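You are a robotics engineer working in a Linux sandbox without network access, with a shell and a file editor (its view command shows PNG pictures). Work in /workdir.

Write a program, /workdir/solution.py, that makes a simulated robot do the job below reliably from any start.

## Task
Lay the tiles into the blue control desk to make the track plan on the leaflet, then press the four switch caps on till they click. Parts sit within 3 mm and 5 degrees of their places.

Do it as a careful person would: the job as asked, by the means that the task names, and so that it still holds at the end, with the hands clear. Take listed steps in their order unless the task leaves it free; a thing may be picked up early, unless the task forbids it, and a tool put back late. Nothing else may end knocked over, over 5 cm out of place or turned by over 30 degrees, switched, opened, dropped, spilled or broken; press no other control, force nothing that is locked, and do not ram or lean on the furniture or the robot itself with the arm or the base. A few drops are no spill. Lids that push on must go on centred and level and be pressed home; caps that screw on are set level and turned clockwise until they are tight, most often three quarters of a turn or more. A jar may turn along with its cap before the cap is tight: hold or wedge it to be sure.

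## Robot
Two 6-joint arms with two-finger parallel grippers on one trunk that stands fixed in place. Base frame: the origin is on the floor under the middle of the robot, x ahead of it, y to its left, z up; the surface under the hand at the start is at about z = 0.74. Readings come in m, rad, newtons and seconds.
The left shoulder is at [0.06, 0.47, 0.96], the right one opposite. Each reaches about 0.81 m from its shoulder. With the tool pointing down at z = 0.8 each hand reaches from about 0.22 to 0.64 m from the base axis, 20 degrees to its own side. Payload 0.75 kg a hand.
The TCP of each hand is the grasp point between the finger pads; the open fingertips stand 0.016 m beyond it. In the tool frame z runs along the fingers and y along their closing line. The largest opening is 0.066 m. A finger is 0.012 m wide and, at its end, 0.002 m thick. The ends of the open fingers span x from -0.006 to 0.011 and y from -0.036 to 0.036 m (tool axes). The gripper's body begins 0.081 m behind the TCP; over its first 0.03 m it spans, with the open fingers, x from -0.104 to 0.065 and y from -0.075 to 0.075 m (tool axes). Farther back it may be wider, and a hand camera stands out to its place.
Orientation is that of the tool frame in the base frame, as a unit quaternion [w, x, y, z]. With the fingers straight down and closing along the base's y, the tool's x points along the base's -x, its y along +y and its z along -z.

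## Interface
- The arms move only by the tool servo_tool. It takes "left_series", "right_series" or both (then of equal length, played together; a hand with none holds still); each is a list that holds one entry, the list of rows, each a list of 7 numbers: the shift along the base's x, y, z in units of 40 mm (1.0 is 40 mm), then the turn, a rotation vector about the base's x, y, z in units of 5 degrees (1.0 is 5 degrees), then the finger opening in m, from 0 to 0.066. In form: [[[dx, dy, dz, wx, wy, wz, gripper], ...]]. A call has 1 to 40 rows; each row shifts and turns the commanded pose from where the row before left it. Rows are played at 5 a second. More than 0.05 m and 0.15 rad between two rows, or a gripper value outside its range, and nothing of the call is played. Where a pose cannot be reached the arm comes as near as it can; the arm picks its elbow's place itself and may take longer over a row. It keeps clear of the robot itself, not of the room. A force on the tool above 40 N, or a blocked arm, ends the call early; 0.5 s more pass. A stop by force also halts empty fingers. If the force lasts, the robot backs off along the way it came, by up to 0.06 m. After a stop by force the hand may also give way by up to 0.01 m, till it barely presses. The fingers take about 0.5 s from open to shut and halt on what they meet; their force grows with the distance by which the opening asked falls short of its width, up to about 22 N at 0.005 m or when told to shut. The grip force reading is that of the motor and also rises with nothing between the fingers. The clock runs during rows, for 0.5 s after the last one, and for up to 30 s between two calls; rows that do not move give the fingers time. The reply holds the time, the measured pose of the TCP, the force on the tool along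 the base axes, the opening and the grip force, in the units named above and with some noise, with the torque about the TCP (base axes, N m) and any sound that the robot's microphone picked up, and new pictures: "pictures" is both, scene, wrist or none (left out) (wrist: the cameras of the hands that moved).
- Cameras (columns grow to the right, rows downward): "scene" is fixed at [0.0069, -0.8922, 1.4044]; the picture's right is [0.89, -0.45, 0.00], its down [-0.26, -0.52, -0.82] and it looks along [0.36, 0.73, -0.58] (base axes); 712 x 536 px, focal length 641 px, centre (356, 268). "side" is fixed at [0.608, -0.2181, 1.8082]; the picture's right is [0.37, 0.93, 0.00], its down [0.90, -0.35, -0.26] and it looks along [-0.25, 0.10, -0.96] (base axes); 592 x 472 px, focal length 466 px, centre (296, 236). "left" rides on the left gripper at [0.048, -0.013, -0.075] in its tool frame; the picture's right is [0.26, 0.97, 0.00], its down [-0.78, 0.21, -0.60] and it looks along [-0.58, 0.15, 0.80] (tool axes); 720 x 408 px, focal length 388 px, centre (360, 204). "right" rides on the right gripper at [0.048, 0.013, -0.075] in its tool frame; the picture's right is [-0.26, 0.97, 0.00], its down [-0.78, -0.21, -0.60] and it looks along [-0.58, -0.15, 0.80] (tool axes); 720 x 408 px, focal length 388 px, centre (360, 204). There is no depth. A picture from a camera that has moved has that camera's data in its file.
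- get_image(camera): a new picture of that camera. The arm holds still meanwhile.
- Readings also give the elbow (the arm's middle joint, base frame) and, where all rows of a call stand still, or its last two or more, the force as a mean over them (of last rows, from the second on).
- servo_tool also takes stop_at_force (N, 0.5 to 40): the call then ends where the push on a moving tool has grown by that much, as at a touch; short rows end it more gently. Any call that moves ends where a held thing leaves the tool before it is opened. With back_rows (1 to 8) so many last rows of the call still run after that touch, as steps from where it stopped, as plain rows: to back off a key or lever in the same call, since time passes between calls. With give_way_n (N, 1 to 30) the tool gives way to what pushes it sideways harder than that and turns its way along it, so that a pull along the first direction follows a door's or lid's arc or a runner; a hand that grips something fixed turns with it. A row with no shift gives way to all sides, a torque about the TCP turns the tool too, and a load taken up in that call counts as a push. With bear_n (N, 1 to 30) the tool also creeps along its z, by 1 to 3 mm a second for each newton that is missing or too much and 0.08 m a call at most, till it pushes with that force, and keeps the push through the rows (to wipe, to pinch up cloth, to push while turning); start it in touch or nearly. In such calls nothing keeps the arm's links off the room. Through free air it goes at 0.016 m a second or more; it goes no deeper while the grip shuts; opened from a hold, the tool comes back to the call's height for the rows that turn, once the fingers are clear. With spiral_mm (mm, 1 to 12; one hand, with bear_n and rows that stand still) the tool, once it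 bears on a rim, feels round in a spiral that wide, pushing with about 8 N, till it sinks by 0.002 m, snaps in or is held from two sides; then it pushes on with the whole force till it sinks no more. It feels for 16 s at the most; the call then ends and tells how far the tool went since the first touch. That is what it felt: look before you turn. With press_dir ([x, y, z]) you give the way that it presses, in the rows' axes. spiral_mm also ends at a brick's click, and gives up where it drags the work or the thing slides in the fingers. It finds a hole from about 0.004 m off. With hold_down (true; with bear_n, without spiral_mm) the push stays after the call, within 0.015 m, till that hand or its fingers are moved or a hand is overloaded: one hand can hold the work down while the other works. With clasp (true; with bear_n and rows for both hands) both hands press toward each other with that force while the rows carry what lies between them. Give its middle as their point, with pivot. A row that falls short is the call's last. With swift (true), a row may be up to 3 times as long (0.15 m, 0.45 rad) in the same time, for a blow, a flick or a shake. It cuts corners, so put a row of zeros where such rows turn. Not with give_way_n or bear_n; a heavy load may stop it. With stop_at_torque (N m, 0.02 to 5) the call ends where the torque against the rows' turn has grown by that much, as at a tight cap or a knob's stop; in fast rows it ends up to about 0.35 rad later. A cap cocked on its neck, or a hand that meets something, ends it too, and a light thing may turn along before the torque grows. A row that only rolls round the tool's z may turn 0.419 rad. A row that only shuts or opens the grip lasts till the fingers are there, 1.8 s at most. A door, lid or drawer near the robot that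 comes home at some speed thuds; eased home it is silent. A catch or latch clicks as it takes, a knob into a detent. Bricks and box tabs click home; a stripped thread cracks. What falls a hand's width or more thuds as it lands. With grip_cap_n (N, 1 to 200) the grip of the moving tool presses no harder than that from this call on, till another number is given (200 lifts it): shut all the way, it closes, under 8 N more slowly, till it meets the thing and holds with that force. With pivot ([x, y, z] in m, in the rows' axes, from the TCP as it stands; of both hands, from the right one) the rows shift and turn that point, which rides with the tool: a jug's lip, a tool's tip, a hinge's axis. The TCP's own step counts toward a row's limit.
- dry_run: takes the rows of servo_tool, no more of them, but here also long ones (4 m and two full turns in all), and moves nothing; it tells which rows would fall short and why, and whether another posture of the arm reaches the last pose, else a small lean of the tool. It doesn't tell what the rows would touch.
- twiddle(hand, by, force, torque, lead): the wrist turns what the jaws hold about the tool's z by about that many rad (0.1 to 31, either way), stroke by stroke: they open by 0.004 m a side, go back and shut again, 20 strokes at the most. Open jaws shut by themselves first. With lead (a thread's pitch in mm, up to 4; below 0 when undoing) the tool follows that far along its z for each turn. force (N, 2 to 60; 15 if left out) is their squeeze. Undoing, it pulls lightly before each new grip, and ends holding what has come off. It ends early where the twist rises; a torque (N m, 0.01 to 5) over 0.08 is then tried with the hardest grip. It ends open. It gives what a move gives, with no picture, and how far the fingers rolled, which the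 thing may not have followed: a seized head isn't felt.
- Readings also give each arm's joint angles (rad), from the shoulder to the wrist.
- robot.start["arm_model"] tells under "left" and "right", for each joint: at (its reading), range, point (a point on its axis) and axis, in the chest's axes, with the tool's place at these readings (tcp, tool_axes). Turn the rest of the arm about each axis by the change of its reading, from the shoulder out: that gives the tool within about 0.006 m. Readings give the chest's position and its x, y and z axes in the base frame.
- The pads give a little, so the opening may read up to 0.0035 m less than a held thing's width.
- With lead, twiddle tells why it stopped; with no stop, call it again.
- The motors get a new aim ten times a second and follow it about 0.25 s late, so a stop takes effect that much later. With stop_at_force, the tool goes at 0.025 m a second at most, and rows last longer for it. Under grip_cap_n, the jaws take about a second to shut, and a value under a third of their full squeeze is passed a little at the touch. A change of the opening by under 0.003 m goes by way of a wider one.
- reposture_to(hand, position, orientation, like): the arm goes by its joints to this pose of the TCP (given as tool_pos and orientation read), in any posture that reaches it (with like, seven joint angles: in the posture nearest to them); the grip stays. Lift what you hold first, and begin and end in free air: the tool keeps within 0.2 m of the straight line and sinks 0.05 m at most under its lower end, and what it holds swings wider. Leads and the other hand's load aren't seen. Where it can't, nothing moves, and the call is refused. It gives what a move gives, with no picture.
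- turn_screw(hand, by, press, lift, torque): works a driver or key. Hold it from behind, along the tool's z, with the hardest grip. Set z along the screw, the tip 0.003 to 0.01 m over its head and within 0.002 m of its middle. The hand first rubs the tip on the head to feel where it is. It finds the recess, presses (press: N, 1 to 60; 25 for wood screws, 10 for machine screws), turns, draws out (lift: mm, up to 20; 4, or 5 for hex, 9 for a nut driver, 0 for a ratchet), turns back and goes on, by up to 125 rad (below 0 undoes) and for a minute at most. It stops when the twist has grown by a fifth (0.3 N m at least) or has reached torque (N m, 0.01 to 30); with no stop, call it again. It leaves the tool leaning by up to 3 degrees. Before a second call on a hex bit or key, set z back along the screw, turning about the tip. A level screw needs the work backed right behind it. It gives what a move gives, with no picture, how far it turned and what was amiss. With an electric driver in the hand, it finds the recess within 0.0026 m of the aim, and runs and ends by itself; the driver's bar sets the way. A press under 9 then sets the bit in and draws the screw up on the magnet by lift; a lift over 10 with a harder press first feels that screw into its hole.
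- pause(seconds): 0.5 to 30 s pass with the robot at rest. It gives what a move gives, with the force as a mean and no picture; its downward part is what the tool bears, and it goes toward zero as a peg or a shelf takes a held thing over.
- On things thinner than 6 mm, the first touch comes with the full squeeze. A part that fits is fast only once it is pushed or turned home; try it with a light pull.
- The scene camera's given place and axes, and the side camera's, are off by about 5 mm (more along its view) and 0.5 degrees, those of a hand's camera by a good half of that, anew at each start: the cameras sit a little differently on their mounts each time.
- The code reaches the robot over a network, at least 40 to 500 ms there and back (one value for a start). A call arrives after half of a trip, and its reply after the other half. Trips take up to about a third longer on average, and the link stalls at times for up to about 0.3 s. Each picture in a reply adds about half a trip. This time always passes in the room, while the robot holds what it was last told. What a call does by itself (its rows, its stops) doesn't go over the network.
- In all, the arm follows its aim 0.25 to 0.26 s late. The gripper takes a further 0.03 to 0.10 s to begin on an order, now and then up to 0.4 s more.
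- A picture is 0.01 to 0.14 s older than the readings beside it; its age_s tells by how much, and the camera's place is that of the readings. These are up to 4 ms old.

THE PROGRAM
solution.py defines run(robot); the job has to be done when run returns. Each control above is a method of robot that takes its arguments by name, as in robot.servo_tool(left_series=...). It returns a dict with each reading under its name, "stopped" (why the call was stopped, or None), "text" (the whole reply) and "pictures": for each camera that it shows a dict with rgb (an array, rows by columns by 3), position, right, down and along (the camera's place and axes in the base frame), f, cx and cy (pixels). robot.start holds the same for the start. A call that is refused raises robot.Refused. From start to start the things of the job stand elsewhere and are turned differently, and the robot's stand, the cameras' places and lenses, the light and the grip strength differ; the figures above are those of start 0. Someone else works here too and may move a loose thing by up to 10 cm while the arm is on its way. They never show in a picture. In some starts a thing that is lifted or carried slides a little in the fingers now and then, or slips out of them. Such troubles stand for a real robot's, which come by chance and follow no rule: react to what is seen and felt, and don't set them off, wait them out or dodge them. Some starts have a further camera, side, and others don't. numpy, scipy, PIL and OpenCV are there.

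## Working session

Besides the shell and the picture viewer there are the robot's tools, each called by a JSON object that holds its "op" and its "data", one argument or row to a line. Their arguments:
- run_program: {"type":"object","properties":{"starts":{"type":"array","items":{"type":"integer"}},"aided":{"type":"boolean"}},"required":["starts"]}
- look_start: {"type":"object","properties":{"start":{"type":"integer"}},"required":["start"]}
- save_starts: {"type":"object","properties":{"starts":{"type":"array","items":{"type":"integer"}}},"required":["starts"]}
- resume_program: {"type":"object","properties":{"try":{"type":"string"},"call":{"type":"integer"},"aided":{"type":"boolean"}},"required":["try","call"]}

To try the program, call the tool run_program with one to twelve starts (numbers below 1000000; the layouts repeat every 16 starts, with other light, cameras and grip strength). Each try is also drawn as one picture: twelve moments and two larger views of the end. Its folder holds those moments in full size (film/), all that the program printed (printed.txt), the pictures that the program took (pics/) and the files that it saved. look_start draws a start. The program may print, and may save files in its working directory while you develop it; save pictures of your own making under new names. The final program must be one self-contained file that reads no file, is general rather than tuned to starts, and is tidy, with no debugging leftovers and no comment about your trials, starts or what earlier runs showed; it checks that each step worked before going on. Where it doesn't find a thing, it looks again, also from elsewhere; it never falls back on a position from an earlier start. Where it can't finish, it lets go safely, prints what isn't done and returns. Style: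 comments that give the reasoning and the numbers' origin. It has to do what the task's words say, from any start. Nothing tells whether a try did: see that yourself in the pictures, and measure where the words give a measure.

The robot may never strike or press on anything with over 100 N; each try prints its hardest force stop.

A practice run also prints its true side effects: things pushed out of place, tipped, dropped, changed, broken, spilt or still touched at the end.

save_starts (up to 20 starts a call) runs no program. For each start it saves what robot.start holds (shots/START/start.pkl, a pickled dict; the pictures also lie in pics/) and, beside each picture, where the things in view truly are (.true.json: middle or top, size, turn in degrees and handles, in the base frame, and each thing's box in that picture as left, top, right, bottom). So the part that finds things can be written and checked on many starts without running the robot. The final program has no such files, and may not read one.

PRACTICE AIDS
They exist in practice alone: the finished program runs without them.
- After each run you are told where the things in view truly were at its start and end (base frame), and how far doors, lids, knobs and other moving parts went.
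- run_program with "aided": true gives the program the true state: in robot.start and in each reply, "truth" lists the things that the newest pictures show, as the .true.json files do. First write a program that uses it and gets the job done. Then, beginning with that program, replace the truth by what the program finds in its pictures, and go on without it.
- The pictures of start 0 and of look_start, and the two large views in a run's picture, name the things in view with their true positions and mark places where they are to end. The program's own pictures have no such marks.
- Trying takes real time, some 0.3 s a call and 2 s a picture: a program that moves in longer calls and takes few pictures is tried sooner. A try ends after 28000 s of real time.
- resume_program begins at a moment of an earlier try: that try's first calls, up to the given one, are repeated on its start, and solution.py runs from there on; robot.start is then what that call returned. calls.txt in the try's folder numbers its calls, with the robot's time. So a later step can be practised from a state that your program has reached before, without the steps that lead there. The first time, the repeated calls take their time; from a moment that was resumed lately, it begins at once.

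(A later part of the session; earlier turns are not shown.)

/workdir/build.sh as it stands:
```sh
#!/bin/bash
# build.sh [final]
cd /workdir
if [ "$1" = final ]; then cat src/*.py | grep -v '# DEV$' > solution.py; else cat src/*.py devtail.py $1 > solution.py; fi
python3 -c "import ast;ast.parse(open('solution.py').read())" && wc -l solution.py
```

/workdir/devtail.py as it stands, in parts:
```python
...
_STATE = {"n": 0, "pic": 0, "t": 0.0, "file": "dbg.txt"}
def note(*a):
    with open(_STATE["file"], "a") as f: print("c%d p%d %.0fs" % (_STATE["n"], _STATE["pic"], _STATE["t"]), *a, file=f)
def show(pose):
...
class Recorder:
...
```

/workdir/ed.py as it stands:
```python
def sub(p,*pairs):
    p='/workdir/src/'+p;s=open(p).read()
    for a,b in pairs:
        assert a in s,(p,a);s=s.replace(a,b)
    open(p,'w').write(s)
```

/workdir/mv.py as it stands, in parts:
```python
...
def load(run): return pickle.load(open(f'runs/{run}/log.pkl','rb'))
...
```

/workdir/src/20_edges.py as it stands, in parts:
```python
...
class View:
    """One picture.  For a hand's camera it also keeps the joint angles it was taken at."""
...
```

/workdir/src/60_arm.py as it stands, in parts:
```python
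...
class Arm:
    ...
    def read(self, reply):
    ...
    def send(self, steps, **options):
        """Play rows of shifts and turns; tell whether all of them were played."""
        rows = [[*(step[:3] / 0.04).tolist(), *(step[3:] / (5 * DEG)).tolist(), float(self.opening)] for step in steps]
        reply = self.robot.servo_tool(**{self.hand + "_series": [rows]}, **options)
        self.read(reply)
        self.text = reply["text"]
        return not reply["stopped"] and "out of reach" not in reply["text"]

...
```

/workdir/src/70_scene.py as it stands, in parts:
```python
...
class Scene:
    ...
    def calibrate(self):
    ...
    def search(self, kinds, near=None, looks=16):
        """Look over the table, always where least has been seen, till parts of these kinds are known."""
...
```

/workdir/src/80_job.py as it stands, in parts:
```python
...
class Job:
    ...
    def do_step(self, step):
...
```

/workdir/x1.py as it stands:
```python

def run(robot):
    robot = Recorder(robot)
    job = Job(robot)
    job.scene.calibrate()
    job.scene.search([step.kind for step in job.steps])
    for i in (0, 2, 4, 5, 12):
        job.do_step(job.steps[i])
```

```bash
cd /workdir && cat src/60_arm.py src/70_scene.py
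```

```text
# ---------------------------------------------------------------- moving an arm

DOWN = np.diag([-1.0, 1.0, -1.0])
WIDE_OPEN = 0.066
CRUISE_Z = DESK_TOP + 82 * MM       # a carried tile then passes 25 mm over the desk's pins and caps
# Friction holds each joint till its aim is this far off, to either side: found by
# reversing the joints in small steps.
PLAY = np.array([2.5, 13, 7, 2, 2.5, 2]) / 1000


def tool_rotation(yaw, tilt):
    """Fingers down, then tilted about their closing line; above 0 the camera looks more steeply."""
    return rot_z(yaw) @ rot_y(tilt) @ DOWN


def at_cruise(tools):
    raised = tools.copy()
    raised[..., 2, 3] = np.maximum(raised[..., 2, 3], CRUISE_Z)
    return raised


class Arm:
    """One arm.  Its poses are true ones, by the calibration; its angles are as the joints read.

    The robot takes steps from its last aim, and the joints trail that aim.  The slack is the
    share of the trailing that is due to friction and changes sides when a joint reverses.
    """

    def __init__(self, robot, hand, calibration, room):
        self.robot, self.hand, self.calibration, self.room = robot, hand, calibration, room
        self.chain = calibration.chains[hand]
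        self.read(robot.start)
        self.aim, self.slack = self.q, np.zeros(6)
        self.opening = min(self.width, WIDE_OPEN)

    def read(self, reply):
        self.q = self.chain.angles(reply[self.hand + "_joint angles"])
        # The tool's pose is told more finely than the joints' angles are.
        rotation = Rotation.from_quat(np.roll(reply[self.hand + "_orientation"], -1)).as_matrix()
        fine = self.chain.inverse(make_pose(rotation, reply[self.hand + "_tool_pos"]))
        if abs(fine - self.q).max() < 0.02:
            self.q = fine
        self.width = reply[self.hand + "_gripper_width"]

    @property
    def tool(self):
        return self.calibration.tool(self.hand, self.q)

    def angles_for(self, tools):
        return self.chain.inverse(tools) - self.calibration.offsets(self.hand)

    def strain(self, tools):
        """0 for easy poses, more near the limits of the arm or the room, infinite beyond them."""
        q = self.angles_for(tools)
        margins = np.array([
            (q[..., 2] - self.chain.crank - 0.33) / 0.25,       # a straight elbow loses a freedom,
            (q[..., 4] - 0.25) / 0.25,                          # and so does a straight wrist
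            (np.minimum(q - self.chain.low, self.chain.high - q).min(-1) - 0.08) / 0.15,
            (self.room.clearance(tools) - 4 * MM) / (22 * MM)])
        return np.where(margins < 0, np.inf, 2 * np.maximum(1 - margins, 0) ** 2).sum(0)

    def send(self, steps, **options):
        """Play rows of shifts and turns; tell whether all of them were played."""
        rows = [[*(step[:3] / 0.04).tolist(), *(step[3:] / (5 * DEG)).tolist(), float(self.opening)] for step in steps]
        reply = self.robot.servo_tool(**{self.hand + "_series": [rows]}, **options)
        self.read(reply)
        self.text = reply["text"]
        return not reply["stopped"] and "out of reach" not in reply["text"]

    def follow(self, path, pace=1.0):
        """Go through a list of joint angles, easing in and out; tell whether the arm got through."""
        path = np.vstack([self.q, path])
        slacks = [self.slack]
        for change in np.diff(path, axis=0):
            slacks.append(np.where(abs(change) > 0.0004, np.sign(change) * PLAY, slacks[-1]))
        aims = self.aim + (path - self.q) + (np.array(slacks) - self.slack)
        # A row may be 0.05 m or 0.15 rad long.
        steps = self.steps_through(aims)
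        lengths = np.maximum(np.linalg.norm(steps[:, :3], axis=1) / 0.04, np.linalg.norm(steps[:, 3:], axis=1) / 0.12)
        marks = np.r_[0, np.cumsum(lengths + 1e-6)] / pace
        speeds = np.r_[0, 0.5, np.ones(max(0, math.ceil(marks[-1] - 1))), 0.5]
        aims = np.array([np.interp(np.cumsum(speeds) / speeds.sum() * marks[-1], marks, a) for a in aims.T]).T
        steps, lag = self.steps_through(aims), self.aim - self.q
        for first in range(0, len(steps), 40):
            if not self.send(steps[first:first + 40]):
                self.aim = self.q + lag
                return False
        self.aim, self.slack = aims[-1], slacks[-1]
        return True

    def steps_through(self, aims):
        poses = np.array([self.chain.forward(q) for q in aims])
        turns = poses[1:, :3, :3] @ np.swapaxes(poses[:-1, :3, :3], 1, 2)
        return np.c_[np.diff(poses[:, :3, 3], axis=0), Rotation.from_matrix(turns).as_rotvec()]

    def line(self, start, goal):
        """Joint angles along the straight way between two poses near each other."""
        change = to_vector(invert(start) @ goal)
        count = math.ceil(np.linalg.norm(change[:3]) / (15 * MM) + 1e-6)
        return self.angles_for(np.array([start @ from_vector(change * (i + 1) / count) for i in range(count)]))

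    def move(self, goal, pace=0.4):
        return self.follow(self.line(self.tool, goal), pace)

    def go_directly(self, q):
        return self.follow(np.linspace(self.q, q, 30)[1:])

    def swing(self, first, last, pull, lift):
        """A way between two postures that keeps its height, drawn in and raised in its middle."""
        heights = [self.calibration.tool(self.hand, q)[2, 3] for q in (first, last)]
        path = []
        for share in np.linspace(0, 1, math.ceil(abs(last - first).max() / 0.06) + 2)[1:]:
            bump = min(1.0, 1.5 * math.sin(math.pi * share))
            q = first + (last - first) * share + np.array([0, 0, 1, 0, 0, 0]) * pull * bump
            for _ in range(3):
                position = self.calibration.tool(self.hand, q)[:3, 3]
                too_high = position[2] - np.interp(share, (0, 1), heights) - lift * bump
                q[1] += too_high / max(0.15, math.hypot(*(position - self.chain.shoulder)[:2]))
            path.append(q)

    def travel(self, goal):
        """Up to cruising height, across by the plainest way that clears the furniture, and down."""
        up, down = self.line(self.tool, at_cruise(self.tool)), self.line(at_cruise(goal), goal)
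        best_room, best = -math.inf, None
        for lift, pull in itertools.product((0, 0.05, 0.1), (0, 0.2, -0.2, 0.45, -0.45, 0.7)):
            across = self.swing(up[-1], self.angles_for(at_cruise(goal)), pull, lift)
            if pull and across[:, 2].min() < self.chain.crank + 0.33:
                continue
            tools = np.array([self.calibration.tool(self.hand, q) for q in across])
            room = min(20 * MM, self.room.clearance(tools).min())
            if room > best_room + 2 * MM:
                best_room, best = room, across
            if best_room >= 18 * MM:
                break
        note("travel", self.hand, goal[:3, 3] * 1000, "room %.0f" % (best_room * 1000))  # DEV
        return self.follow(np.vstack([up, best, down]))

    def nudge(self, point, target, **options):
        """Bring a point of the tool's frame to a target a few mm away, as exactly as the arm can.

        The robot follows small turns only roughly, so this uses a pure shift: the one which,
        once each joint's play is taken up, moves the point as far as is wanted.
        """
        def jacobian(q, point):
            tool, pivots, axes = self.chain.links(q)
            return np.c_[np.cross(axes, apply(tool, point) - pivots), axes].T

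        wanted = target - apply(self.tool, point)
        to_joints = np.linalg.inv(jacobian(self.aim, np.zeros(3)))[:, :3]
        to_point = jacobian(self.q + self.calibration.offsets(self.hand), point)[:3]
        shift = wanted.copy()
        for _ in range(300):
            pushed = self.slack + to_joints @ shift
            slack = np.clip(pushed, -PLAY, PLAY)
            shift += 0.3 * (wanted - to_point @ (pushed - 0.9 * slack))
        count = max(2, math.ceil(np.linalg.norm(shift) / (4 * MM)))
        lag = self.aim - self.q
        done = self.send([np.r_[shift / count, 0, 0, 0]] * count, **options)
        self.aim = self.chain.inverse(shifted(self.chain.forward(self.aim), shift)) if done else self.q + lag
        self.slack = slack
        note("  nudge", wanted * 1000, "shift", shift * 1000, "left", (target - apply(self.tool, point)) * 1000, "slack", slack * 1000)  # DEV
        return done

    def set_fingers(self, opening):
        self.opening = opening
        self.send([np.zeros(6)] * 2)

    def look(self):
        reply = self.robot.get_image(camera=self.hand)
        self.read(reply)
        view = View(reply["pictures"][self.hand], self.hand, self.q, self.width)
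        self.place_view(view)
        return view

    def place_view(self, view):
        """Give a view its calibrated pose and leave the fingers out of it."""
        mount = self.calibration.mount(self.hand)
        view.camera = self.calibration.tool(self.hand, view.q) @ mount
        view.uncover()
        for side in (1, -1):
            view.cover(apply(invert(mount), finger_outline(side, view.opening)), 4)


# ---------------------------------------------------------------- knowing where things are

class Stuck(Exception):
    """The job cannot go on."""


GAZE = np.array([-0.46, 0.0, 0.89])     # in the tool's frame: from the camera out between the fingertips
TABLE_GRID = np.array([(x, y, TABLE_Z + TILE_HEIGHT - DESK_TOP)     # in the desk's frame
                       for x in np.arange(-0.5, 0.56, 0.02) for y in np.arange(-0.24, 0.33, 0.02)])


def gazing_at(target, distance, yaw, tilt):
    """The tool's pose whose camera has the target between the fingers, about that far off."""
    rotation = tool_rotation(yaw, tilt)
    return make_pose(rotation, target - rotation @ GAZE * (distance - 0.09))


def shows_well(view, camera, points):
    """At which points a whole tile would show, near and steeply enough, from this camera pose."""
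    room = cv2.distanceTransform(view.clear, cv2.DIST_L2, 3)
    seen, rays = apply(invert(camera), points), camera[:3, 3] - points
    distance = np.linalg.norm(rays, axis=1)
    return ((sample(room, view.project(seen)[None])[0] * seen[:, 2] / view.focal > 1.5 * TILE_HALF)
            & (distance < 0.42) & (rays[:, 2] > 0.7 * distance))


class Scene:
    """The arms, the desk and the parts, as the hand cameras have seen them."""

    def __init__(self, robot):
        self.calibration = Calibration(robot.start, {hand: Chain(robot.start, hand) for hand in HANDS})
        self.room = Room(self.calibration)
        self.arms = [Arm(robot, hand, self.calibration, self.room) for hand in reversed(HANDS)]
        self.active = None
        self.loose = []         # parts with their poses in the base frame
        self.fitted = []        # parts with their poses in the desk's frame
        self.open_views = {}    # for each arm a view with its fingers wide open

    @property
    def desk(self):
        return self.calibration.desk

    def all_parts(self):
        return self.loose + [Part(part.kind, self.desk @ part.pose) for part in self.fitted]

    @staticmethod
    def parking(arm):
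        """High before the arm's own shoulder and a little outward, beyond the other arm's reach."""
        turn = rot_z(math.copysign(15 * DEG, arm.chain.shoulder[1]))
        return make_pose(turn @ DOWN, arm.chain.shoulder + turn @ (0.26, 0, 0.05))

    def use(self, arm):
        """Only one arm is over the table at a time."""
        if self.active not in (None, arm):
            if not any(self.active.travel(self.parking(self.active)) for _ in range(3)):
                raise Stuck(f"the {self.active.hand} arm doesn't get out of the way")
        self.active = arm

    def calibrate(self):
        for arm in self.arms:
            arm.opening = WIDE_OPEN
            arm.go_directly(arm.angles_for(self.parking(arm)))
            self.sight_fingers(arm, arm.look())
        self.discover_desk()
        views = []
        for arm in sorted(self.arms, key=lambda arm: arm is not self.active):
            self.use(arm)
            views += self.calibrate_arm(arm)
            side = -np.sign(arm.chain.shoulder[1])
            tools = self.gazes(arm, apply(self.desk, (side * LEAFLET[0] / 2, 0.17, 0)))
            if len(tools):
                arm.travel(tools[abs(arm.angles_for(tools)[:, [3, 5]]).sum(1).argmin()])
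                views.append(arm.look())
        for view in views:
            next(arm for arm in self.arms if arm.hand == view.hand).place_view(view)
        self.room.find_leaflet(views)
        for view in views:
            self.notice(view)

    def gazes(self, arm, target):
        """Poses for looking at a target that are safe for an arm which is some centimetres off."""
        tools = np.array([gazing_at(target, distance, yaw * DEG, tilt * DEG) for distance in (0.24, 0.3, 0.36)
                          for yaw in range(0, 360, 20) for tilt in range(-20, 51, 10)])
        return tools[(arm.strain(tools) < 0.3) & (self.room.clearance(tools) > 0.04) & (tools[:, 2, 3] > CRUISE_Z)]

    def sight_fingers(self, arm, view):
        view.uncover()
        fit = search_fit(view, finger_edges(view.opening), invert(self.calibration.mount(arm.hand)),
                         spread_of(3, 3, 0.3, 0.3), radii=(20, 10, 4, 2))
        note("fingers", arm.hand, "%.2f" % fit.quality)  # DEV
        if fit.quality > 0.75:
            self.calibration.add(view, fit, of_desk=False)
            self.open_views[arm] = view
        arm.place_view(view)

    def discover_desk(self):
        """Look down on the table from the height at which the hands start, till the desk shows."""
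        right, left = self.arms
        for arm, x, y in ((right, 0.35, -0.12), (right, 0.35, -0.3), (right, 0.3, -0.02), (right, 0.3, -0.5),
                          (left, 0.35, 0.05), (left, 0.35, 0.25)):
            if self.active not in (None, arm):
                self.active.go_directly(self.active.angles_for(self.parking(self.active)))
            self.active = arm
            arm.go_directly(arm.angles_for(make_pose(tool_rotation(0, 5 * DEG), (x, y, TABLE_Z + 0.29))))
            view = arm.look()
            fit = self.match_desk(view, find_desk(view, (0.15, 0.75, y - 0.35, y + 0.35), np.arange(0, 180, 4) * DEG))
            note("discover", "%.2f %.2f" % (fit.quality, fit.visible), to_vector(view.camera @ fit.pose))  # DEV
            if fit.quality > 0.85 and fit.visible > 0.5:
                self.calibration.expect_desk(view.camera @ fit.pose)
                self.calibration.add(view, fit, of_desk=True)
                return
        raise Stuck("the control desk was not found")

    @staticmethod
    def match_desk(view, rough):
        """The pockets also match one place along or half a turn round, so all these are tried."""
        guesses = [invert(view.camera) @ rough @ level_pose(x * PITCH, y * PITCH, 0, yaw)
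                   for x, y in ((0, 0), (1, 0), (-1, 0), (0, 1), (0, -1)) for yaw in (0, math.pi)]
        fits = [search_fit(view, DESK_EDGES, guess, spread_of(4, 12, 3, 2), tries=3) for guess in guesses]
        return max(fits, key=lambda fit: fit.quality * min(fit.visible, 0.4))

    def calibrate_arm(self, arm):
        """Look at the desk from five postures that differ as much as they can."""
        tools, views = self.gazes(arm, self.desk[:3, 3]), []
        postures = arm.angles_for(tools) * (3, 2, 2, 1, 1.5, 0.7)
        novelty, sightings = 100 + tools[:, 2, 3], 0
        for _ in range(min(10, len(tools))):
            choice = novelty.argmax()
            novelty = np.minimum(novelty, np.linalg.norm(postures - postures[choice], axis=1))
            arm.travel(tools[choice])
            view = arm.look()
            views.append(view)
            if sightings == 0 or arm not in self.open_views:
                self.sight_fingers(arm, view)
            fit = search_fit(view, DESK_EDGES, invert(view.camera) @ self.desk, spread_of(4, 4, 1, 1), tries=3)
            if fit.quality < 0.8:
                x, y = self.desk[:2, 3]
                fit = self.match_desk(view, find_desk(view, (x - 0.2, x + 0.2, y - 0.2, y + 0.2),
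                                                      yaw_of(self.desk) + np.arange(-12, 13, 3) * DEG))
            note("calib", arm.hand, "%.2f %.2f" % (fit.quality, fit.visible), show(invert(self.desk) @ view.camera @ fit.pose))  # DEV
            if fit.quality > 0.8 and abs(yaw_of(invert(self.desk) @ view.camera @ fit.pose)) < 20 * DEG:
                self.calibration.add(view, fit, of_desk=True)
                sightings += 1
            if sightings >= 5 and arm in self.open_views:
                note("values", self.calibration.values * 1000)  # DEV
                return views
        raise Stuck(f"the {arm.hand} hand's camera could not be calibrated")

    def sight_desk(self, arm, view, held=None):
        """The desk's pose as this very view has it, which cancels what the calibration misses."""
        points, eye = apply(self.desk, DESK_EDGES[:, :3]), view.camera[:3, 3]
        hidden = np.zeros(len(points), bool)
        for part in self.all_parts() + ([held] if held else []):
            hidden |= behind(eye, points, shifted(part.pose, UP * MM), half_of(part.kind) + 1.5 * MM, height_of(part.kind) + 2 * MM)
        fit = Fit(view, DESK_EDGES[~hidden], invert(view.camera) @ self.desk, spread_of(1, 0.7, 0.25, 0.3), (6, 4, 2, 2))
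        note("  desk", "%.2f" % fit.quality, fit.count, show(invert(self.desk) @ view.camera @ fit.pose))  # DEV
        if fit.quality < 0.6 or fit.count < 40:
            return self.desk
        self.calibration.add(view, fit, of_desk=True)
        arm.place_view(view)
        return view.camera @ fit.pose

    def notice(self, view):
        """Bring the list of loose parts up to date with what this view shows."""
        grid = apply(self.desk, TABLE_GRID)
        shown = grid[view.shows(view.pixels_of(grid)) & (np.linalg.norm(grid - view.camera[:3, 3], axis=1) < 0.45)]
        if len(shown) == 0:
            return
        (x0, y0, _), (x1, y1, _) = shown.min(0) - 0.03, shown.max(0) + 0.03
        found = []
        for part in itertools.chain(find_tiles(view, (x0, x1, y0, y1)), find_caps(view, (x0, x1, y0, y1))):
            if (self.room.in_sight(view.camera[:3, 3], part.pose[None, :3, 3])[0]
                    and all(apart(part.pose, other.pose) > half_of(other.kind) for other in found)):
                found.append(part)
        self.loose = [part for part in self.loose
                      if not shows_well(view, view.camera, part.pose[None, :3, 3])[0]
                      and all(apart(part.pose, other.pose) > 20 * MM for other in found)] + found
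        note("notice", [(p.kind, (p.pose[:2, 3] * 1000).round().tolist()) for p in found], len(self.loose))  # DEV

    def search(self, kinds, near=None, looks=16):
        """Look over the table, always where least has been seen, till parts of these kinds are known."""
        grid = apply(self.desk, TABLE_GRID)
        grid = grid[np.minimum(self.room.furniture_distance(grid), self.room.desk_distance(grid)) > CAP_RADIUS]
        centre, width = (self.desk, 0.35) if near is None else (near, 0.08)
        interest = 1 / (1 + (np.linalg.norm(grid[:, :2] - centre[:2, 3], axis=1) / width) ** 4)
        viewpoints = []
        for _ in range(looks):
            known = [part.kind for part in self.loose]
            if all(known.count(kind) >= kinds.count(kind) for kind in kinds):
                return
            viewpoints = viewpoints or self.viewpoints(grid)
            gains = [interest[shown].sum() * (2 if arm is self.active else 1) for arm, _, shown in viewpoints]
            arm, tool, shown = viewpoints.pop(int(np.argmax(gains)))
            self.use(arm)
            arm.opening = WIDE_OPEN
            arm.travel(tool)
            self.notice(arm.look())
            interest[shown] *= 0.02

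    def viewpoints(self, grid):
        """Easy poses for looking at the table, each with the points of the grid that it shows."""
        random = np.random.default_rng(len(self.calibration.sightings))
        tools = np.array([gazing_at(target, random.uniform(0.26, 0.36), random.uniform(-math.pi, math.pi),
                                    random.uniform(0, 35) * DEG) for target in random.choice(grid, 1000)])
        viewpoints = []
        for arm in self.arms:
            for tool in tools[(arm.strain(tools) < 0.1) & (tools[:, 2, 3] > CRUISE_Z)][:200]:
                camera = tool @ self.calibration.mount(arm.hand)
                shown = np.flatnonzero(shows_well(self.open_views[arm], camera, grid))
                viewpoints.append((arm, tool, shown[self.room.in_sight(camera[:3, 3], grid[shown])]))
        return viewpoints
```

```bash
cd /workdir && cat src/80_job.py
```

```text
# ---------------------------------------------------------------- planning a grip

TILTS = np.arange(-40, 41, 5) * DEG
DETOUR = 3.0                # the strain that is worth setting a part down and gripping it anew
FINGER_GAP = 4 * MM         # how far each finger opens to let go
PAD_MIDDLE = 3.8 * MM       # along the tool's x
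# The end of a finger: the corners of its tip and its outer corners 12 and 24 mm up.
FINGER_END = np.array([(-1, 0, 16), (9, 0, 16), (-1, 2, 16), (9, 2, 16),
                       (-5, 5, 4), (11, 7, 4), (-10, 8, -8), (14, 12, -8)]) * MM


def grip_depth(kind):
    """How far the fingertips reach down a part's side.

    A tile is held high up, so that its foot is in the pocket before they meet its neighbours.
    """
    return 6.5 * MM if is_tile(kind) else 11 * MM


def finger_ends(opening):
    one = FINGER_END + (0, opening / 2, 0)
    return np.vstack([one, one * (1, -1, 1)])


def grips_of(kind):
    """The tool's poses in the part's frame, and the strain that their tilt counts for."""
    depth, grips = grip_depth(kind), []
    turns = range(4) if is_tile(kind) else [0]
    for turn, tilt in itertools.product(turns, TILTS):
        rotation = tool_rotation(turn * 90 * DEG, tilt)
        position = -rotation @ (PAD_MIDDLE, 0, 16 * MM - 0.4 * depth)
        position[2] = -depth - (FINGER_END @ rotation[2]).min()
        grips.append(make_pose(rotation, position))
    return np.array(grips), np.tile(((TILTS - 3 * DEG) / (30 * DEG)) ** 2, len(turns))


def like_poses(kind, pose):
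    """The poses in which a part looks as it does in this one."""
    step = 90 * SAME_AFTER.get(kind, 4) if is_tile(kind) else 15
    return np.array([pose @ level_pose(0, 0, 0, turn * DEG) for turn in range(0, 360, step)])


def reach_opening(kind):
    return 2 * half_of(kind) + 17 * MM


class Job:
    def __init__(self, robot):
        self.scene = Scene(robot)
        self.steps = [Part(PLAN[row][column][0], cell_pose(row, column)
                           @ level_pose(0, 0, HEAD_HEIGHT, PLAN[row][column][1] * 90 * DEG)) for row, column in CELLS]
        self.steps += [Part(kind, shifted(cell_pose(row, column), UP * (HEAD_HEIGHT + CAP_HEIGHT)))
                       for kind, row, column in CAP_PLAN]

    def finger_room(self, tools, opening, but=None):
        points = carried(tools, finger_ends(opening))
        return np.min([self.scene.room.desk_distance(points)]
                      + [part_distance(part, points) for part in self.scene.all_parts() if part is not but], axis=(0, -1))

    def free_spots(self, kind, but=None):
        """Poses on the bare table, where both arms reach best."""
        desk = self.scene.desk
        grid = apply(desk, TABLE_GRID[TABLE_GRID[:, 1] > -0.21])
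        grid[:, 2] = TABLE_Z + height_of(kind)
        room = np.min([self.scene.room.desk_distance(grid), self.scene.room.furniture_distance(grid) - 0.04]
                      + [part_distance(part, grid) for part in self.scene.loose if part is not but], axis=0)
        stretch = np.max([np.linalg.norm((grid - arm.chain.shoulder)[:, :2], axis=1) for arm in self.scene.arms], axis=0)
        stretch[room < 1.4 * half_of(kind) + 14 * MM] = np.inf
        spots = []
        for _ in range(6):
            spot = grid[stretch.argmin()]
            stretch[np.linalg.norm(grid - spot, axis=1) < 0.035] = np.inf
            spots += [level_pose(*spot, turn * DEG) for turn in range(0, 360, 15)]
        return np.array(spots)

    def goal_strain(self, arm, step, grips):
        """For each of the goal's like poses and each grip."""
        tools = like_poses(step.kind, self.scene.desk @ step.pose)[:, None] @ grips
        crowded = self.finger_room(tools, 2 * (half_of(step.kind) + FINGER_GAP)) < MM
        return np.maximum(arm.strain(tools), arm.strain(at_cruise(tools))) + 0.4 * crowded

    def plan(self, part, step):
        """The arm and grip for taking this part, and spots to set it down with their further strain."""
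        grips, tilted = grips_of(part.kind)
        spots = self.free_spots(part.kind, but=part)
        tools = like_poses(part.kind, part.pose)[:, None] @ grips
        tight = np.maximum(1 - self.finger_room(tools, reach_opening(part.kind), but=part) / (4 * MM), 0) * 8
        taking, placing, resting = [], [], []
        for arm in self.scene.arms:
            taking.append(np.maximum(arm.strain(tools), arm.strain(at_cruise(tools))) + tight + tilted
                          + 0.1 * (arm is not self.scene.active))
            placing.append(self.goal_strain(arm, step, grips).min(0) + tilted)
            resting.append(arm.strain(spots[:, None] @ grips) + 0.5 * tilted)
        taking, placing, resting = np.array(taking), np.array(placing)[:, None], np.array(resting)
        onward = DETOUR + (resting + placing).min((0, 2))
        total = taking + np.minimum(placing, (resting + onward[:, None]).min(1, keepdims=True))
        arm, like, grip = np.unravel_index(total.argmin(), total.shape)
        note("plan", part.kind, self.scene.arms[arm].hand, "turn", like, grip // len(TILTS), "tilt %.0f" % (TILTS[grip % len(TILTS)] / DEG), "total %.2f direct %.2f" % (total.min(), (taking + placing).min()))  # DEV
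        return total.min(), self.scene.arms[arm], invert(part.pose) @ tools[like, grip], spots, onward

    def measure(self, view, kind, pose, spread):
        """The part's pose if it shows near this one."""
        guess = invert(view.camera) @ pose
        fit = search_fit(view, edges_of(kind, guess), guess, spread, enough=0.75)
        part = (name_tile if is_tile(kind) else name_cap)(view, view.camera @ fit.pose)
        note("  measure", kind, "%.2f %.2f" % (fit.quality, fit.visible), part and part.kind, show(invert(guess) @ fit.pose))  # DEV
        return view.camera @ fit.pose if fit.quality > 0.55 and part and part.kind == kind else None

    def sink(self, arm, point, target, step=5 * MM):
        """Lower a point of the tool to the target in short steps; tell how far over it the point stops."""
        height, halts = (apply(arm.tool, point) - target)[2], 0
        for _ in range(14):
            if height < 0.8 * MM or halts == 2:
                break
            drop = height / math.ceil(height / step)
            done = arm.nudge(point, target + UP * (height - drop))
            before, height = height, (apply(arm.tool, point) - target)[2]
            halts = 2 if not done else halts + 1 if before - height < 0.3 * drop else 0
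        return height

    def pick(self, arm, part, grip):
        """Grip the part; give its pose in the tool's frame, or None if it isn't held."""
        self.scene.use(arm)
        arm.opening = reach_opening(part.kind)
        tool = part.pose @ grip
        arm.travel(shifted(tool, tool[:3, 2] / tool[2, 2] * 45 * MM))
        view = arm.look()
        pose = self.measure(view, part.kind, part.pose, spread_of(5, 1.5, 0.5, 3 if is_tile(part.kind) else 0.1))
        self.scene.loose.remove(part)
        if pose is None:
            self.scene.notice(view)
            return None
        tool = pose @ grip
        arm.move(shifted(tool, UP * (grip_depth(part.kind) + 6 * MM)))
        tip = np.array([PAD_MIDDLE, 0, 16 * MM])
        if self.sink(arm, tip, apply(tool, tip), step=9 * MM) < 2 * MM:
            arm.set_fingers(0)
            note("  width %.1f" % (arm.width * 1000), show(invert(tool) @ arm.tool))  # DEV
            if self.holds(arm, part.kind):
                pose = self.measure(arm.look(), part.kind, arm.tool @ invert(grip), spread_of(1.5, 1, 1, 1))
                if pose is not None:
                    return invert(arm.tool) @ pose
            arm.set_fingers(reach_opening(part.kind))
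        self.scene.loose.append(part)
        return None

    @staticmethod
    def holds(arm, kind):
        return -5 * MM < arm.width - 2 * half_of(kind) < 2 * MM

    def let_go(self, arm, kind):
        """Open, rise and look at what was set down."""
        arm.set_fingers(2 * (half_of(kind) + FINGER_GAP))
        tool = shifted(arm.tool, UP * 20 * MM)
        arm.move(tool)
        arm.opening = WIDE_OPEN
        arm.move(shifted(tool, tool[:3, 2] / tool[2, 2] * 25 * MM))
        return arm.look()

    def carry(self, arm, step, held, spots, onward):
        """Take the held part to its goal or to a spot from where the goal is reached."""
        kind, scene = step.kind, self.scene
        goals = like_poses(kind, step.pose)
        for _ in range(5):
            grip = invert(held)
            strains = np.r_[self.goal_strain(arm, step, grip[None])[:, 0], arm.strain(spots @ grip) + np.minimum(onward, 50)]
            choice = strains.argmin()
            note("carry", kind, "choice", choice, len(goals), "%.2f" % strains[choice])  # DEV
            home = choice < len(goals)
            place = scene.desk @ goals[choice] if home else spots[choice - len(goals)]
            pinned = any(apart(cell_pose(row, column), step.pose) < MM for _, row, column in CAP_PLAN)
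            entry = (PIN_HEIGHT if pinned else HEAD_HEIGHT - 3 * MM) + height_of(kind) - step.pose[2, 3] if home else 15 * MM
            if apart(arm.tool, place @ grip) > 10 * MM:
                arm.travel(at_cruise(place @ grip))
            if self.holds(arm, kind):
                arm.move(shifted(place @ grip, UP * (entry + 10 * MM)))
            if not self.holds(arm, kind):
                note("DROPPED", kind)  # DEV
                arm.set_fingers(WIDE_OPEN)
                return arm.tool @ held
            view = arm.look()
            pose = self.measure(view, kind, arm.tool @ held, spread_of(1.5, 1.5, 3, 1))
            if pose is None:
                pose = self.measure(view, kind, arm.tool @ held, spread_of(5, 4, 12, 3))
            if pose is not None:
                slid = to_vector(invert(arm.tool @ held) @ pose)
                held = invert(arm.tool) @ pose
                if np.linalg.norm(slid[:3]) > 3 * MM or np.linalg.norm(slid[3:]) > 4 * DEG:
                    continue
            if home:
                place = scene.sight_desk(arm, view, Part(kind, arm.tool @ held)) @ goals[choice]
            tool = place @ invert(held)
            arm.move(shifted(tool, UP * (entry + 4 * MM)))
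            rises = np.arange(0, 16, 0.5) * MM
            room = self.finger_room(np.array([shifted(tool, UP * rise) for rise in rises]), 2 * (half_of(kind) + FINGER_GAP))
            rise = rises[np.argmax(room > 0.7 * MM)]
            bottom = -UP * height_of(kind)
            left = self.sink(arm, apply(held, bottom), apply(place, bottom) + UP * rise, step=5 * MM if home else 10 * MM)
            note("  sunk: rise %.1f left %.1f" % (rise * 1000, left * 1000), show(invert(place) @ arm.tool @ held))  # DEV
            if home and is_tile(kind) and left > 3 * MM:
                arm.move(shifted(arm.tool, UP * (entry + 10 * MM - left)))
                continue
            if home and not is_tile(kind):
                arm.send([np.zeros(6)] * 10, bear_n=12, press_dir=[0, 0, -1])
                note(arm.text, show(invert(place) @ arm.tool @ held))  # DEV
            break
        view = self.let_go(arm, kind)
        if home:
            place = scene.sight_desk(arm, view, Part(kind, place)) @ goals[choice]
        pose = self.measure(view, kind, place, spread_of(2, 3, 3, 2))
        if pose is not None:
            off = to_vector(invert(place) @ pose)
            if home and np.linalg.norm(off[:3]) < 2 * MM and np.linalg.norm(off[3:]) < 4 * DEG:
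                scene.fitted.append(step)
            else:
                scene.loose.append(Part(kind, pose))
        return place

    def do_step(self, step):
        scene, last_seen = self.scene, None
        for _ in range(5):
            note("== step", step.kind)  # DEV
            scene.search([step.kind], near=last_seen)
            plans = [(*self.plan(part, step), part) for part in scene.loose if part.kind == step.kind]
            if not plans:
                return
            strain, arm, grip, spots, onward, part = min(plans, key=lambda plan: plan[0])
            if strain == math.inf:
                return
            last_seen = part.pose
            held = self.pick(arm, part, grip)
            if held is not None:
                last_seen = self.carry(arm, step, held, spots, onward)
            if step in scene.fitted:
                return

    def do(self):
        self.scene.calibrate()
        self.scene.search([step.kind for step in self.steps])
        for step in self.steps:
            self.do_step(step)
        self.scene.use(None)


def run(robot):
    robot = Recorder(robot)  # DEV
    job = Job(robot)
    job.do()
    print("not done:", [step.kind for step in job.steps if step not in job.scene.fitted])
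```

```bash
cd /workdir && python3 -c "
import pickle
f=open('runs/007_start1/calls.pkl','rb')
while True:
    try: n,kw,r,p=pickle.load(f)
    except EOFError: break
    print(n,p,list(r.keys())); 
    if n=='get_image': print(r)
    elif n!='start': print(r['text'])
"; cat runs/007_start1/calls.txt; ls -R runs/007_start1 | head -40; cat dev.py mv.py tt.py
```

```text
1 3.3 s servo_tool
2 3.6 s get_image
runs/007_start1:
calls.txt
film
film.png
pics
printed.txt
solution.py

runs/007_start1/film:
00_0s.png
01_0s.png
02_0s.png
03_0s.png
04_0s.png
05_0s.png
06_4s.png
07_4s.png
08_4s.png
09_4s.png
10_4s.png
11_4s.png

runs/007_start1/pics:
000_left.json
000_left.png
000_right.json
000_right.png
000_scene.json
000_scene.png
000_side.json
000_side.png
002_right.json
002_right.png
import glob,pickle,json,time
def loadsrc(upto='99',g=None):
    g={} if g is None else g
    for f in sorted(glob.glob('/workdir/src/*.py')):
        if f.split('/')[-1][:2]<=upto: exec(compile(open(f).read(),f,'exec'),g)
    return g
from mv import *
from tt import truth
np.set_printoptions(precision=2,suppress=True,linewidth=200)
def dots(im,pts,col=(0,255,0),s=1):
    for u in pts:
        x,y=int(round((u[0]+.5)*s-.5)),int(round((u[1]+.5)*s-.5))
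        if 0<=x<im.shape[1] and 0<=y<im.shape[0]: im[y:y+(s>1)+1,x:x+(s>1)+1]=col
    return im
import pickle,sys,cv2,numpy as np
def load(run): return pickle.load(open(f'runs/{run}/log.pkl','rb'))
def mosaic(ims,cols,out,scale=1.0):
    ims=[cv2.resize(i,None,fx=scale,fy=scale,interpolation=cv2.INTER_CUBIC if scale>1 else cv2.INTER_AREA) for i in ims]
    h=max(i.shape[0] for i in ims);w=max(i.shape[1] for i in ims)
    rows=(len(ims)+cols-1)//cols
    M=np.zeros((rows*h,cols*w,3),np.uint8)
    for k,i in enumerate(ims): M[k//cols*h:k//cols*h+i.shape[0],k%cols*w:k%cols*w+i.shape[1]]=i
    cv2.imwrite(out,M[...,::-1])
import json,glob,pickle
import numpy as np
def truth(s):
    d={}
    for f in glob.glob(f'shots/{s}/pics/*.true.json'):
        for t in json.load(open(f))['things']:
            d[(t['name'],tuple(t['centre']))]=t
    return list(d.values())
if __name__=='__main__':
  for s in range(16):
    T=truth(s)
    st=pickle.load(open(f'shots/{s}/start.pkl','rb'))
    print(s,len(T),'z',T[0]['foot_top_z'],'L',st['left_tool_pos'],'R',st['right_tool_pos'],st['chest position'],st['arm_model']['left']['point'][1],st['arm_model']['right']['point'][1])
    print('   ',' '.join('%s(%.2f,%.2f)'%(t['name'][:4]+t['name'][-1],*t['centre'][:2]) for t in sorted(T,key=lambda t:t['name'])))Traceback (most recent call last):
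  File "<string>", line 3, in <module>
    f=open('runs/007_start1/calls.pkl','rb')
FileNotFoundError: [Errno 2] No such file or directory: 'runs/007_start1/calls.pkl'
```

```bash
cd /workdir && cat runs/007_start1/printed.txt; ls runs/007_start1 runs/004_start3; cat runs/007_start1/pics/002_right.json; cat base.py; ls runs/004_start3/pics | head -30
```

```text
Traceback (most recent call last):
  File "solution.py", line 1407, in run
    job.scene.calibrate()
    ~~~~~~~~~~~~~~~~~~~^^
  File "solution.py", line 975, in calibrate
    self.sight_fingers(arm, arm.look())
                            ~~~~~~~~^^
  File "solution.py", line 899, in look
    self.read(reply)
    ~~~~~~~~~^^^^^^^
  File "solution.py", line 765, in read
    self.q = self.chain.angles(reply[self.hand + "_joint angles"])
                               ~~~~~^^^^^^^^^^^^^^^^^^^^^^^^^^^^^
KeyError: 'right_joint angles'
runs/004_start3:
calls.txt
dbg.txt
film
film.png
log.pkl
pics
printed.txt
solution.py

runs/007_start1:
calls.txt
film
film.png
pics
printed.txt
solution.py
{"position": [0.2652, -0.5126, 1.0912], "right": [0.4956, 0.8684, 0.0155], "down": [0.6922, -0.4057, 0.5969], "along": [0.5247, -0.2851, -0.8021], "f": 387.5, "cx": 360.0, "cy": 204.0, "age_s": 0.055}import pickle
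DOWN=np.array([[-1.,0,0],[0,1,0],[0,0,-1]])
def q2R(q): return Rot.from_quat([q[1],q[2],q[3],q[0]]).as_matrix()
def rz(a): return Rot.from_euler('z',a,degrees=True).as_matrix()
def ry(a): return Rot.from_euler('y',a,degrees=True).as_matrix()
def rx(a): return Rot.from_euler('x',a,degrees=True).as_matrix()
LOG=[]
class Arm:
    def __init__(s,robot,h):
        s.r=robot;s.h=h;s.last=robot.start;s.k=Kin(h)
        s.qc=s.k.read(robot.start['arm_model'][h]['at']);s.g=0.066
    def q(s): return s.k.read(s.last[s.h+'_joint angles'])
    def go(s,p,R,**kw): return s.goq(s.k.ik(np.array(p,float),R),**kw)
    def goq(s,q=None,g=None,pic=None,n=1,hold=0,tag='',**kw):
        if q is None: q=s.qc
        if g is not None: s.g=g
        while True:
            P=[s.k.fk(s.qc+(q-s.qc)*t) for t in np.linspace(0,1,n+1)]
            d=np.array([np.r_[b[0]-a[0],Rot.from_matrix(b[1]@a[1].T).as_rotvec()] for a,b in zip(P,P[1:])])
            if np.linalg.norm(d[:,:3],axis=1).max()<0.045 and np.linalg.norm(d[:,3:],axis=1).max()<0.14: break
            n+=1
        rows=[[*map(float,x[:3]/0.04),*map(float,np.degrees(x[3:])/5),float(s.g)] for x in d]+[[0,0,0,0,0,0,float(s.g)]]*hold
        if pic: kw['pictures']=pic
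        r=s.r.servo_tool(**{s.h+'_series':[rows]},**kw)
        s.qc=q;s.last=r
        extra=[l for l in r['text'].split('\n') if not l.startswith(('left_','right_','chest','time')) and 'allow a turn' not in l]
        print(tag,s.h[0],r['time_s'],'lag',((q-s.q())*1000).round(0),'F',r[s.h+'_wrist_force'],r[s.h+'_gripper_width'],r['stopped'] or '',extra or '',file=open('dbg.txt','a'))
        LOG.append(dict(tag=tag,h=s.h,qc=q,r=r))
        return r
def dump(): pickle.dump(LOG,open('log.pkl','wb'))
000_left.json
000_left.png
000_right.json
000_right.png
000_scene.json
000_scene.png
000_side.json
000_side.png
001_right.json
001_right.png
002_left.json
002_left.png
002_scene.json
002_scene.png
003_right.json
003_right.png
004_right.json
004_right.png
006_right.json
006_right.png
007_right.json
007_right.png
009_right.json
009_right.png
039_left.json
039_left.png
041_left.json
041_left.png
042_left.json
042_left.png
```

```bash
cd /workdir && python3 - <<'E'
from ed import sub
sub('60_arm.py',('''        self.text = reply["text"]
''','''        self.reply = reply
'''),('''        reply = self.robot.get_image(camera=self.hand)
        self.read(reply)
        view = View(reply["pictures"][self.hand], self.hand, self.q, self.width)
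''','''        self.send([np.zeros(6)], pictures="wrist")
        view = View(self.reply["pictures"][self.hand], self.hand, self.q, self.width)
'''))
sub('80_job.py',('note(arm.text,','note(arm.reply["text"],'),('    robot = Recorder(robot)  # DEV\n',''))
s=open('devtail.py').read()
s=s.replace('''print("c%d p%d %.0fs" % (_STATE["n"], _STATE["pic"], _STATE["t"])''','''print("c%d %.0fs" % (_STATE["n"], _STATE["t"])''')
s+='''
main = run
def run(robot):
    import traceback
    t0 = _time.time(); c0 = _time.process_time()
    try: main(Recorder(robot))
    except Exception: print(traceback.format_exc()[-1500:])
    note("real %.0f s, cpu %.0f s" % (_time.time() - t0, _time.process_time() - c0))
'''
open('devtail.py','w').write(s)
open('x1.py','w').write('''
def main(robot):
    job = Job(robot)
    job.scene.calibrate()
    job.scene.search([step.kind for step in job.steps])
    for i in (0, 2, 4, 5, 12):
        job.do_step(job.steps[i])
''')
E
./build.sh x1.py
```

```text
1415 solution.py
```

{"op": "run_program", "data": {
  "starts": [1],
  "aided": true
}}

```text
start 1: the program ran to its end; ended at 565 s after 276 calls; force stops 0; side effects: none; picture: runs/008_start1/film.png
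truly, at the start (base frame, m): buffer stop tile middle [0.256, -0.216, 0.751], turned -27.0 degrees; platform tile middle [0.432, 0.243, 0.751], turned 92.0 degrees; curve tile middle [0.423, -0.293, 0.751], turned -67.0 degrees; engine shed tile middle [0.459, 0.153, 0.751], turned -145.0 degrees; signal tile middle [0.248, -0.054, 0.751], turned -22.0 degrees; points tile middle [0.261, -0.436, 0.751], turned -129.0 degrees; points tile middle [0.592, 0.181, 0.751], turned 175.0 degrees; mirrored points tile middle [0.33, 0.065, 0.751], turned 167.0 degrees; blank tile middle [0.609, -0.448, 0.751], turned 142.0 degrees; curve tile middle [0.372, 0.171, 0.751], turned 111.0 degrees; straight tile middle [0.215, 0.17, 0.751], turned 94.0 degrees; turntable tile middle [0.343, -0.422, 0.751], turned -27.0 degrees; black switch cap middle [0.291, 0.131, 0.748], turned -17.0 degrees; black switch cap middle [0.292, -0.308, 0.748], turned -166.0 degrees; black switch cap middle [0.487, -0.285, 0.748], turned 37.0 degrees; green switch cap middle [0.419, 0.041, 0.748], turned -44.0 degrees
truly, at the end (base frame, m): buffer stop tile middle [0.257, -0.214, 0.751], turned -27.0 degrees; platform tile middle [0.432, 0.243, 0.751], turned 92.0 degrees; curve tile middle [0.429, -0.291, 0.751], turned -67.0 degrees; engine shed tile middle [0.459, 0.153, 0.751], turned -145.0 degrees; signal tile middle [0.248, -0.054, 0.751], turned -23.0 degrees; points tile middle [0.528, -0.574, 0.759], turned 78.0 degrees; points tile middle [0.592, 0.181, 0.751], turned 175.0 degrees; mirrored points tile middle [0.33, 0.065, 0.751], turned 167.0 degrees; blank tile middle [0.609, -0.448, 0.751], turned 142.0 degrees; curve tile middle [0.372, 0.171, 0.751], turned 111.0 degrees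; straight tile middle [0.215, 0.17, 0.751], turned 94.0 degrees; turntable tile middle [0.329, -0.371, 0.751], turned -23.0 degrees; black switch cap middle [0.391, -0.097, 0.775], turned 145.0 degrees; black switch cap middle [0.292, -0.308, 0.748], turned -166.0 degrees; black switch cap middle [0.385, -0.081, 0.79], turned -56.0 degrees; green switch cap middle [0.419, 0.041, 0.748], turned -44.0 degrees
```

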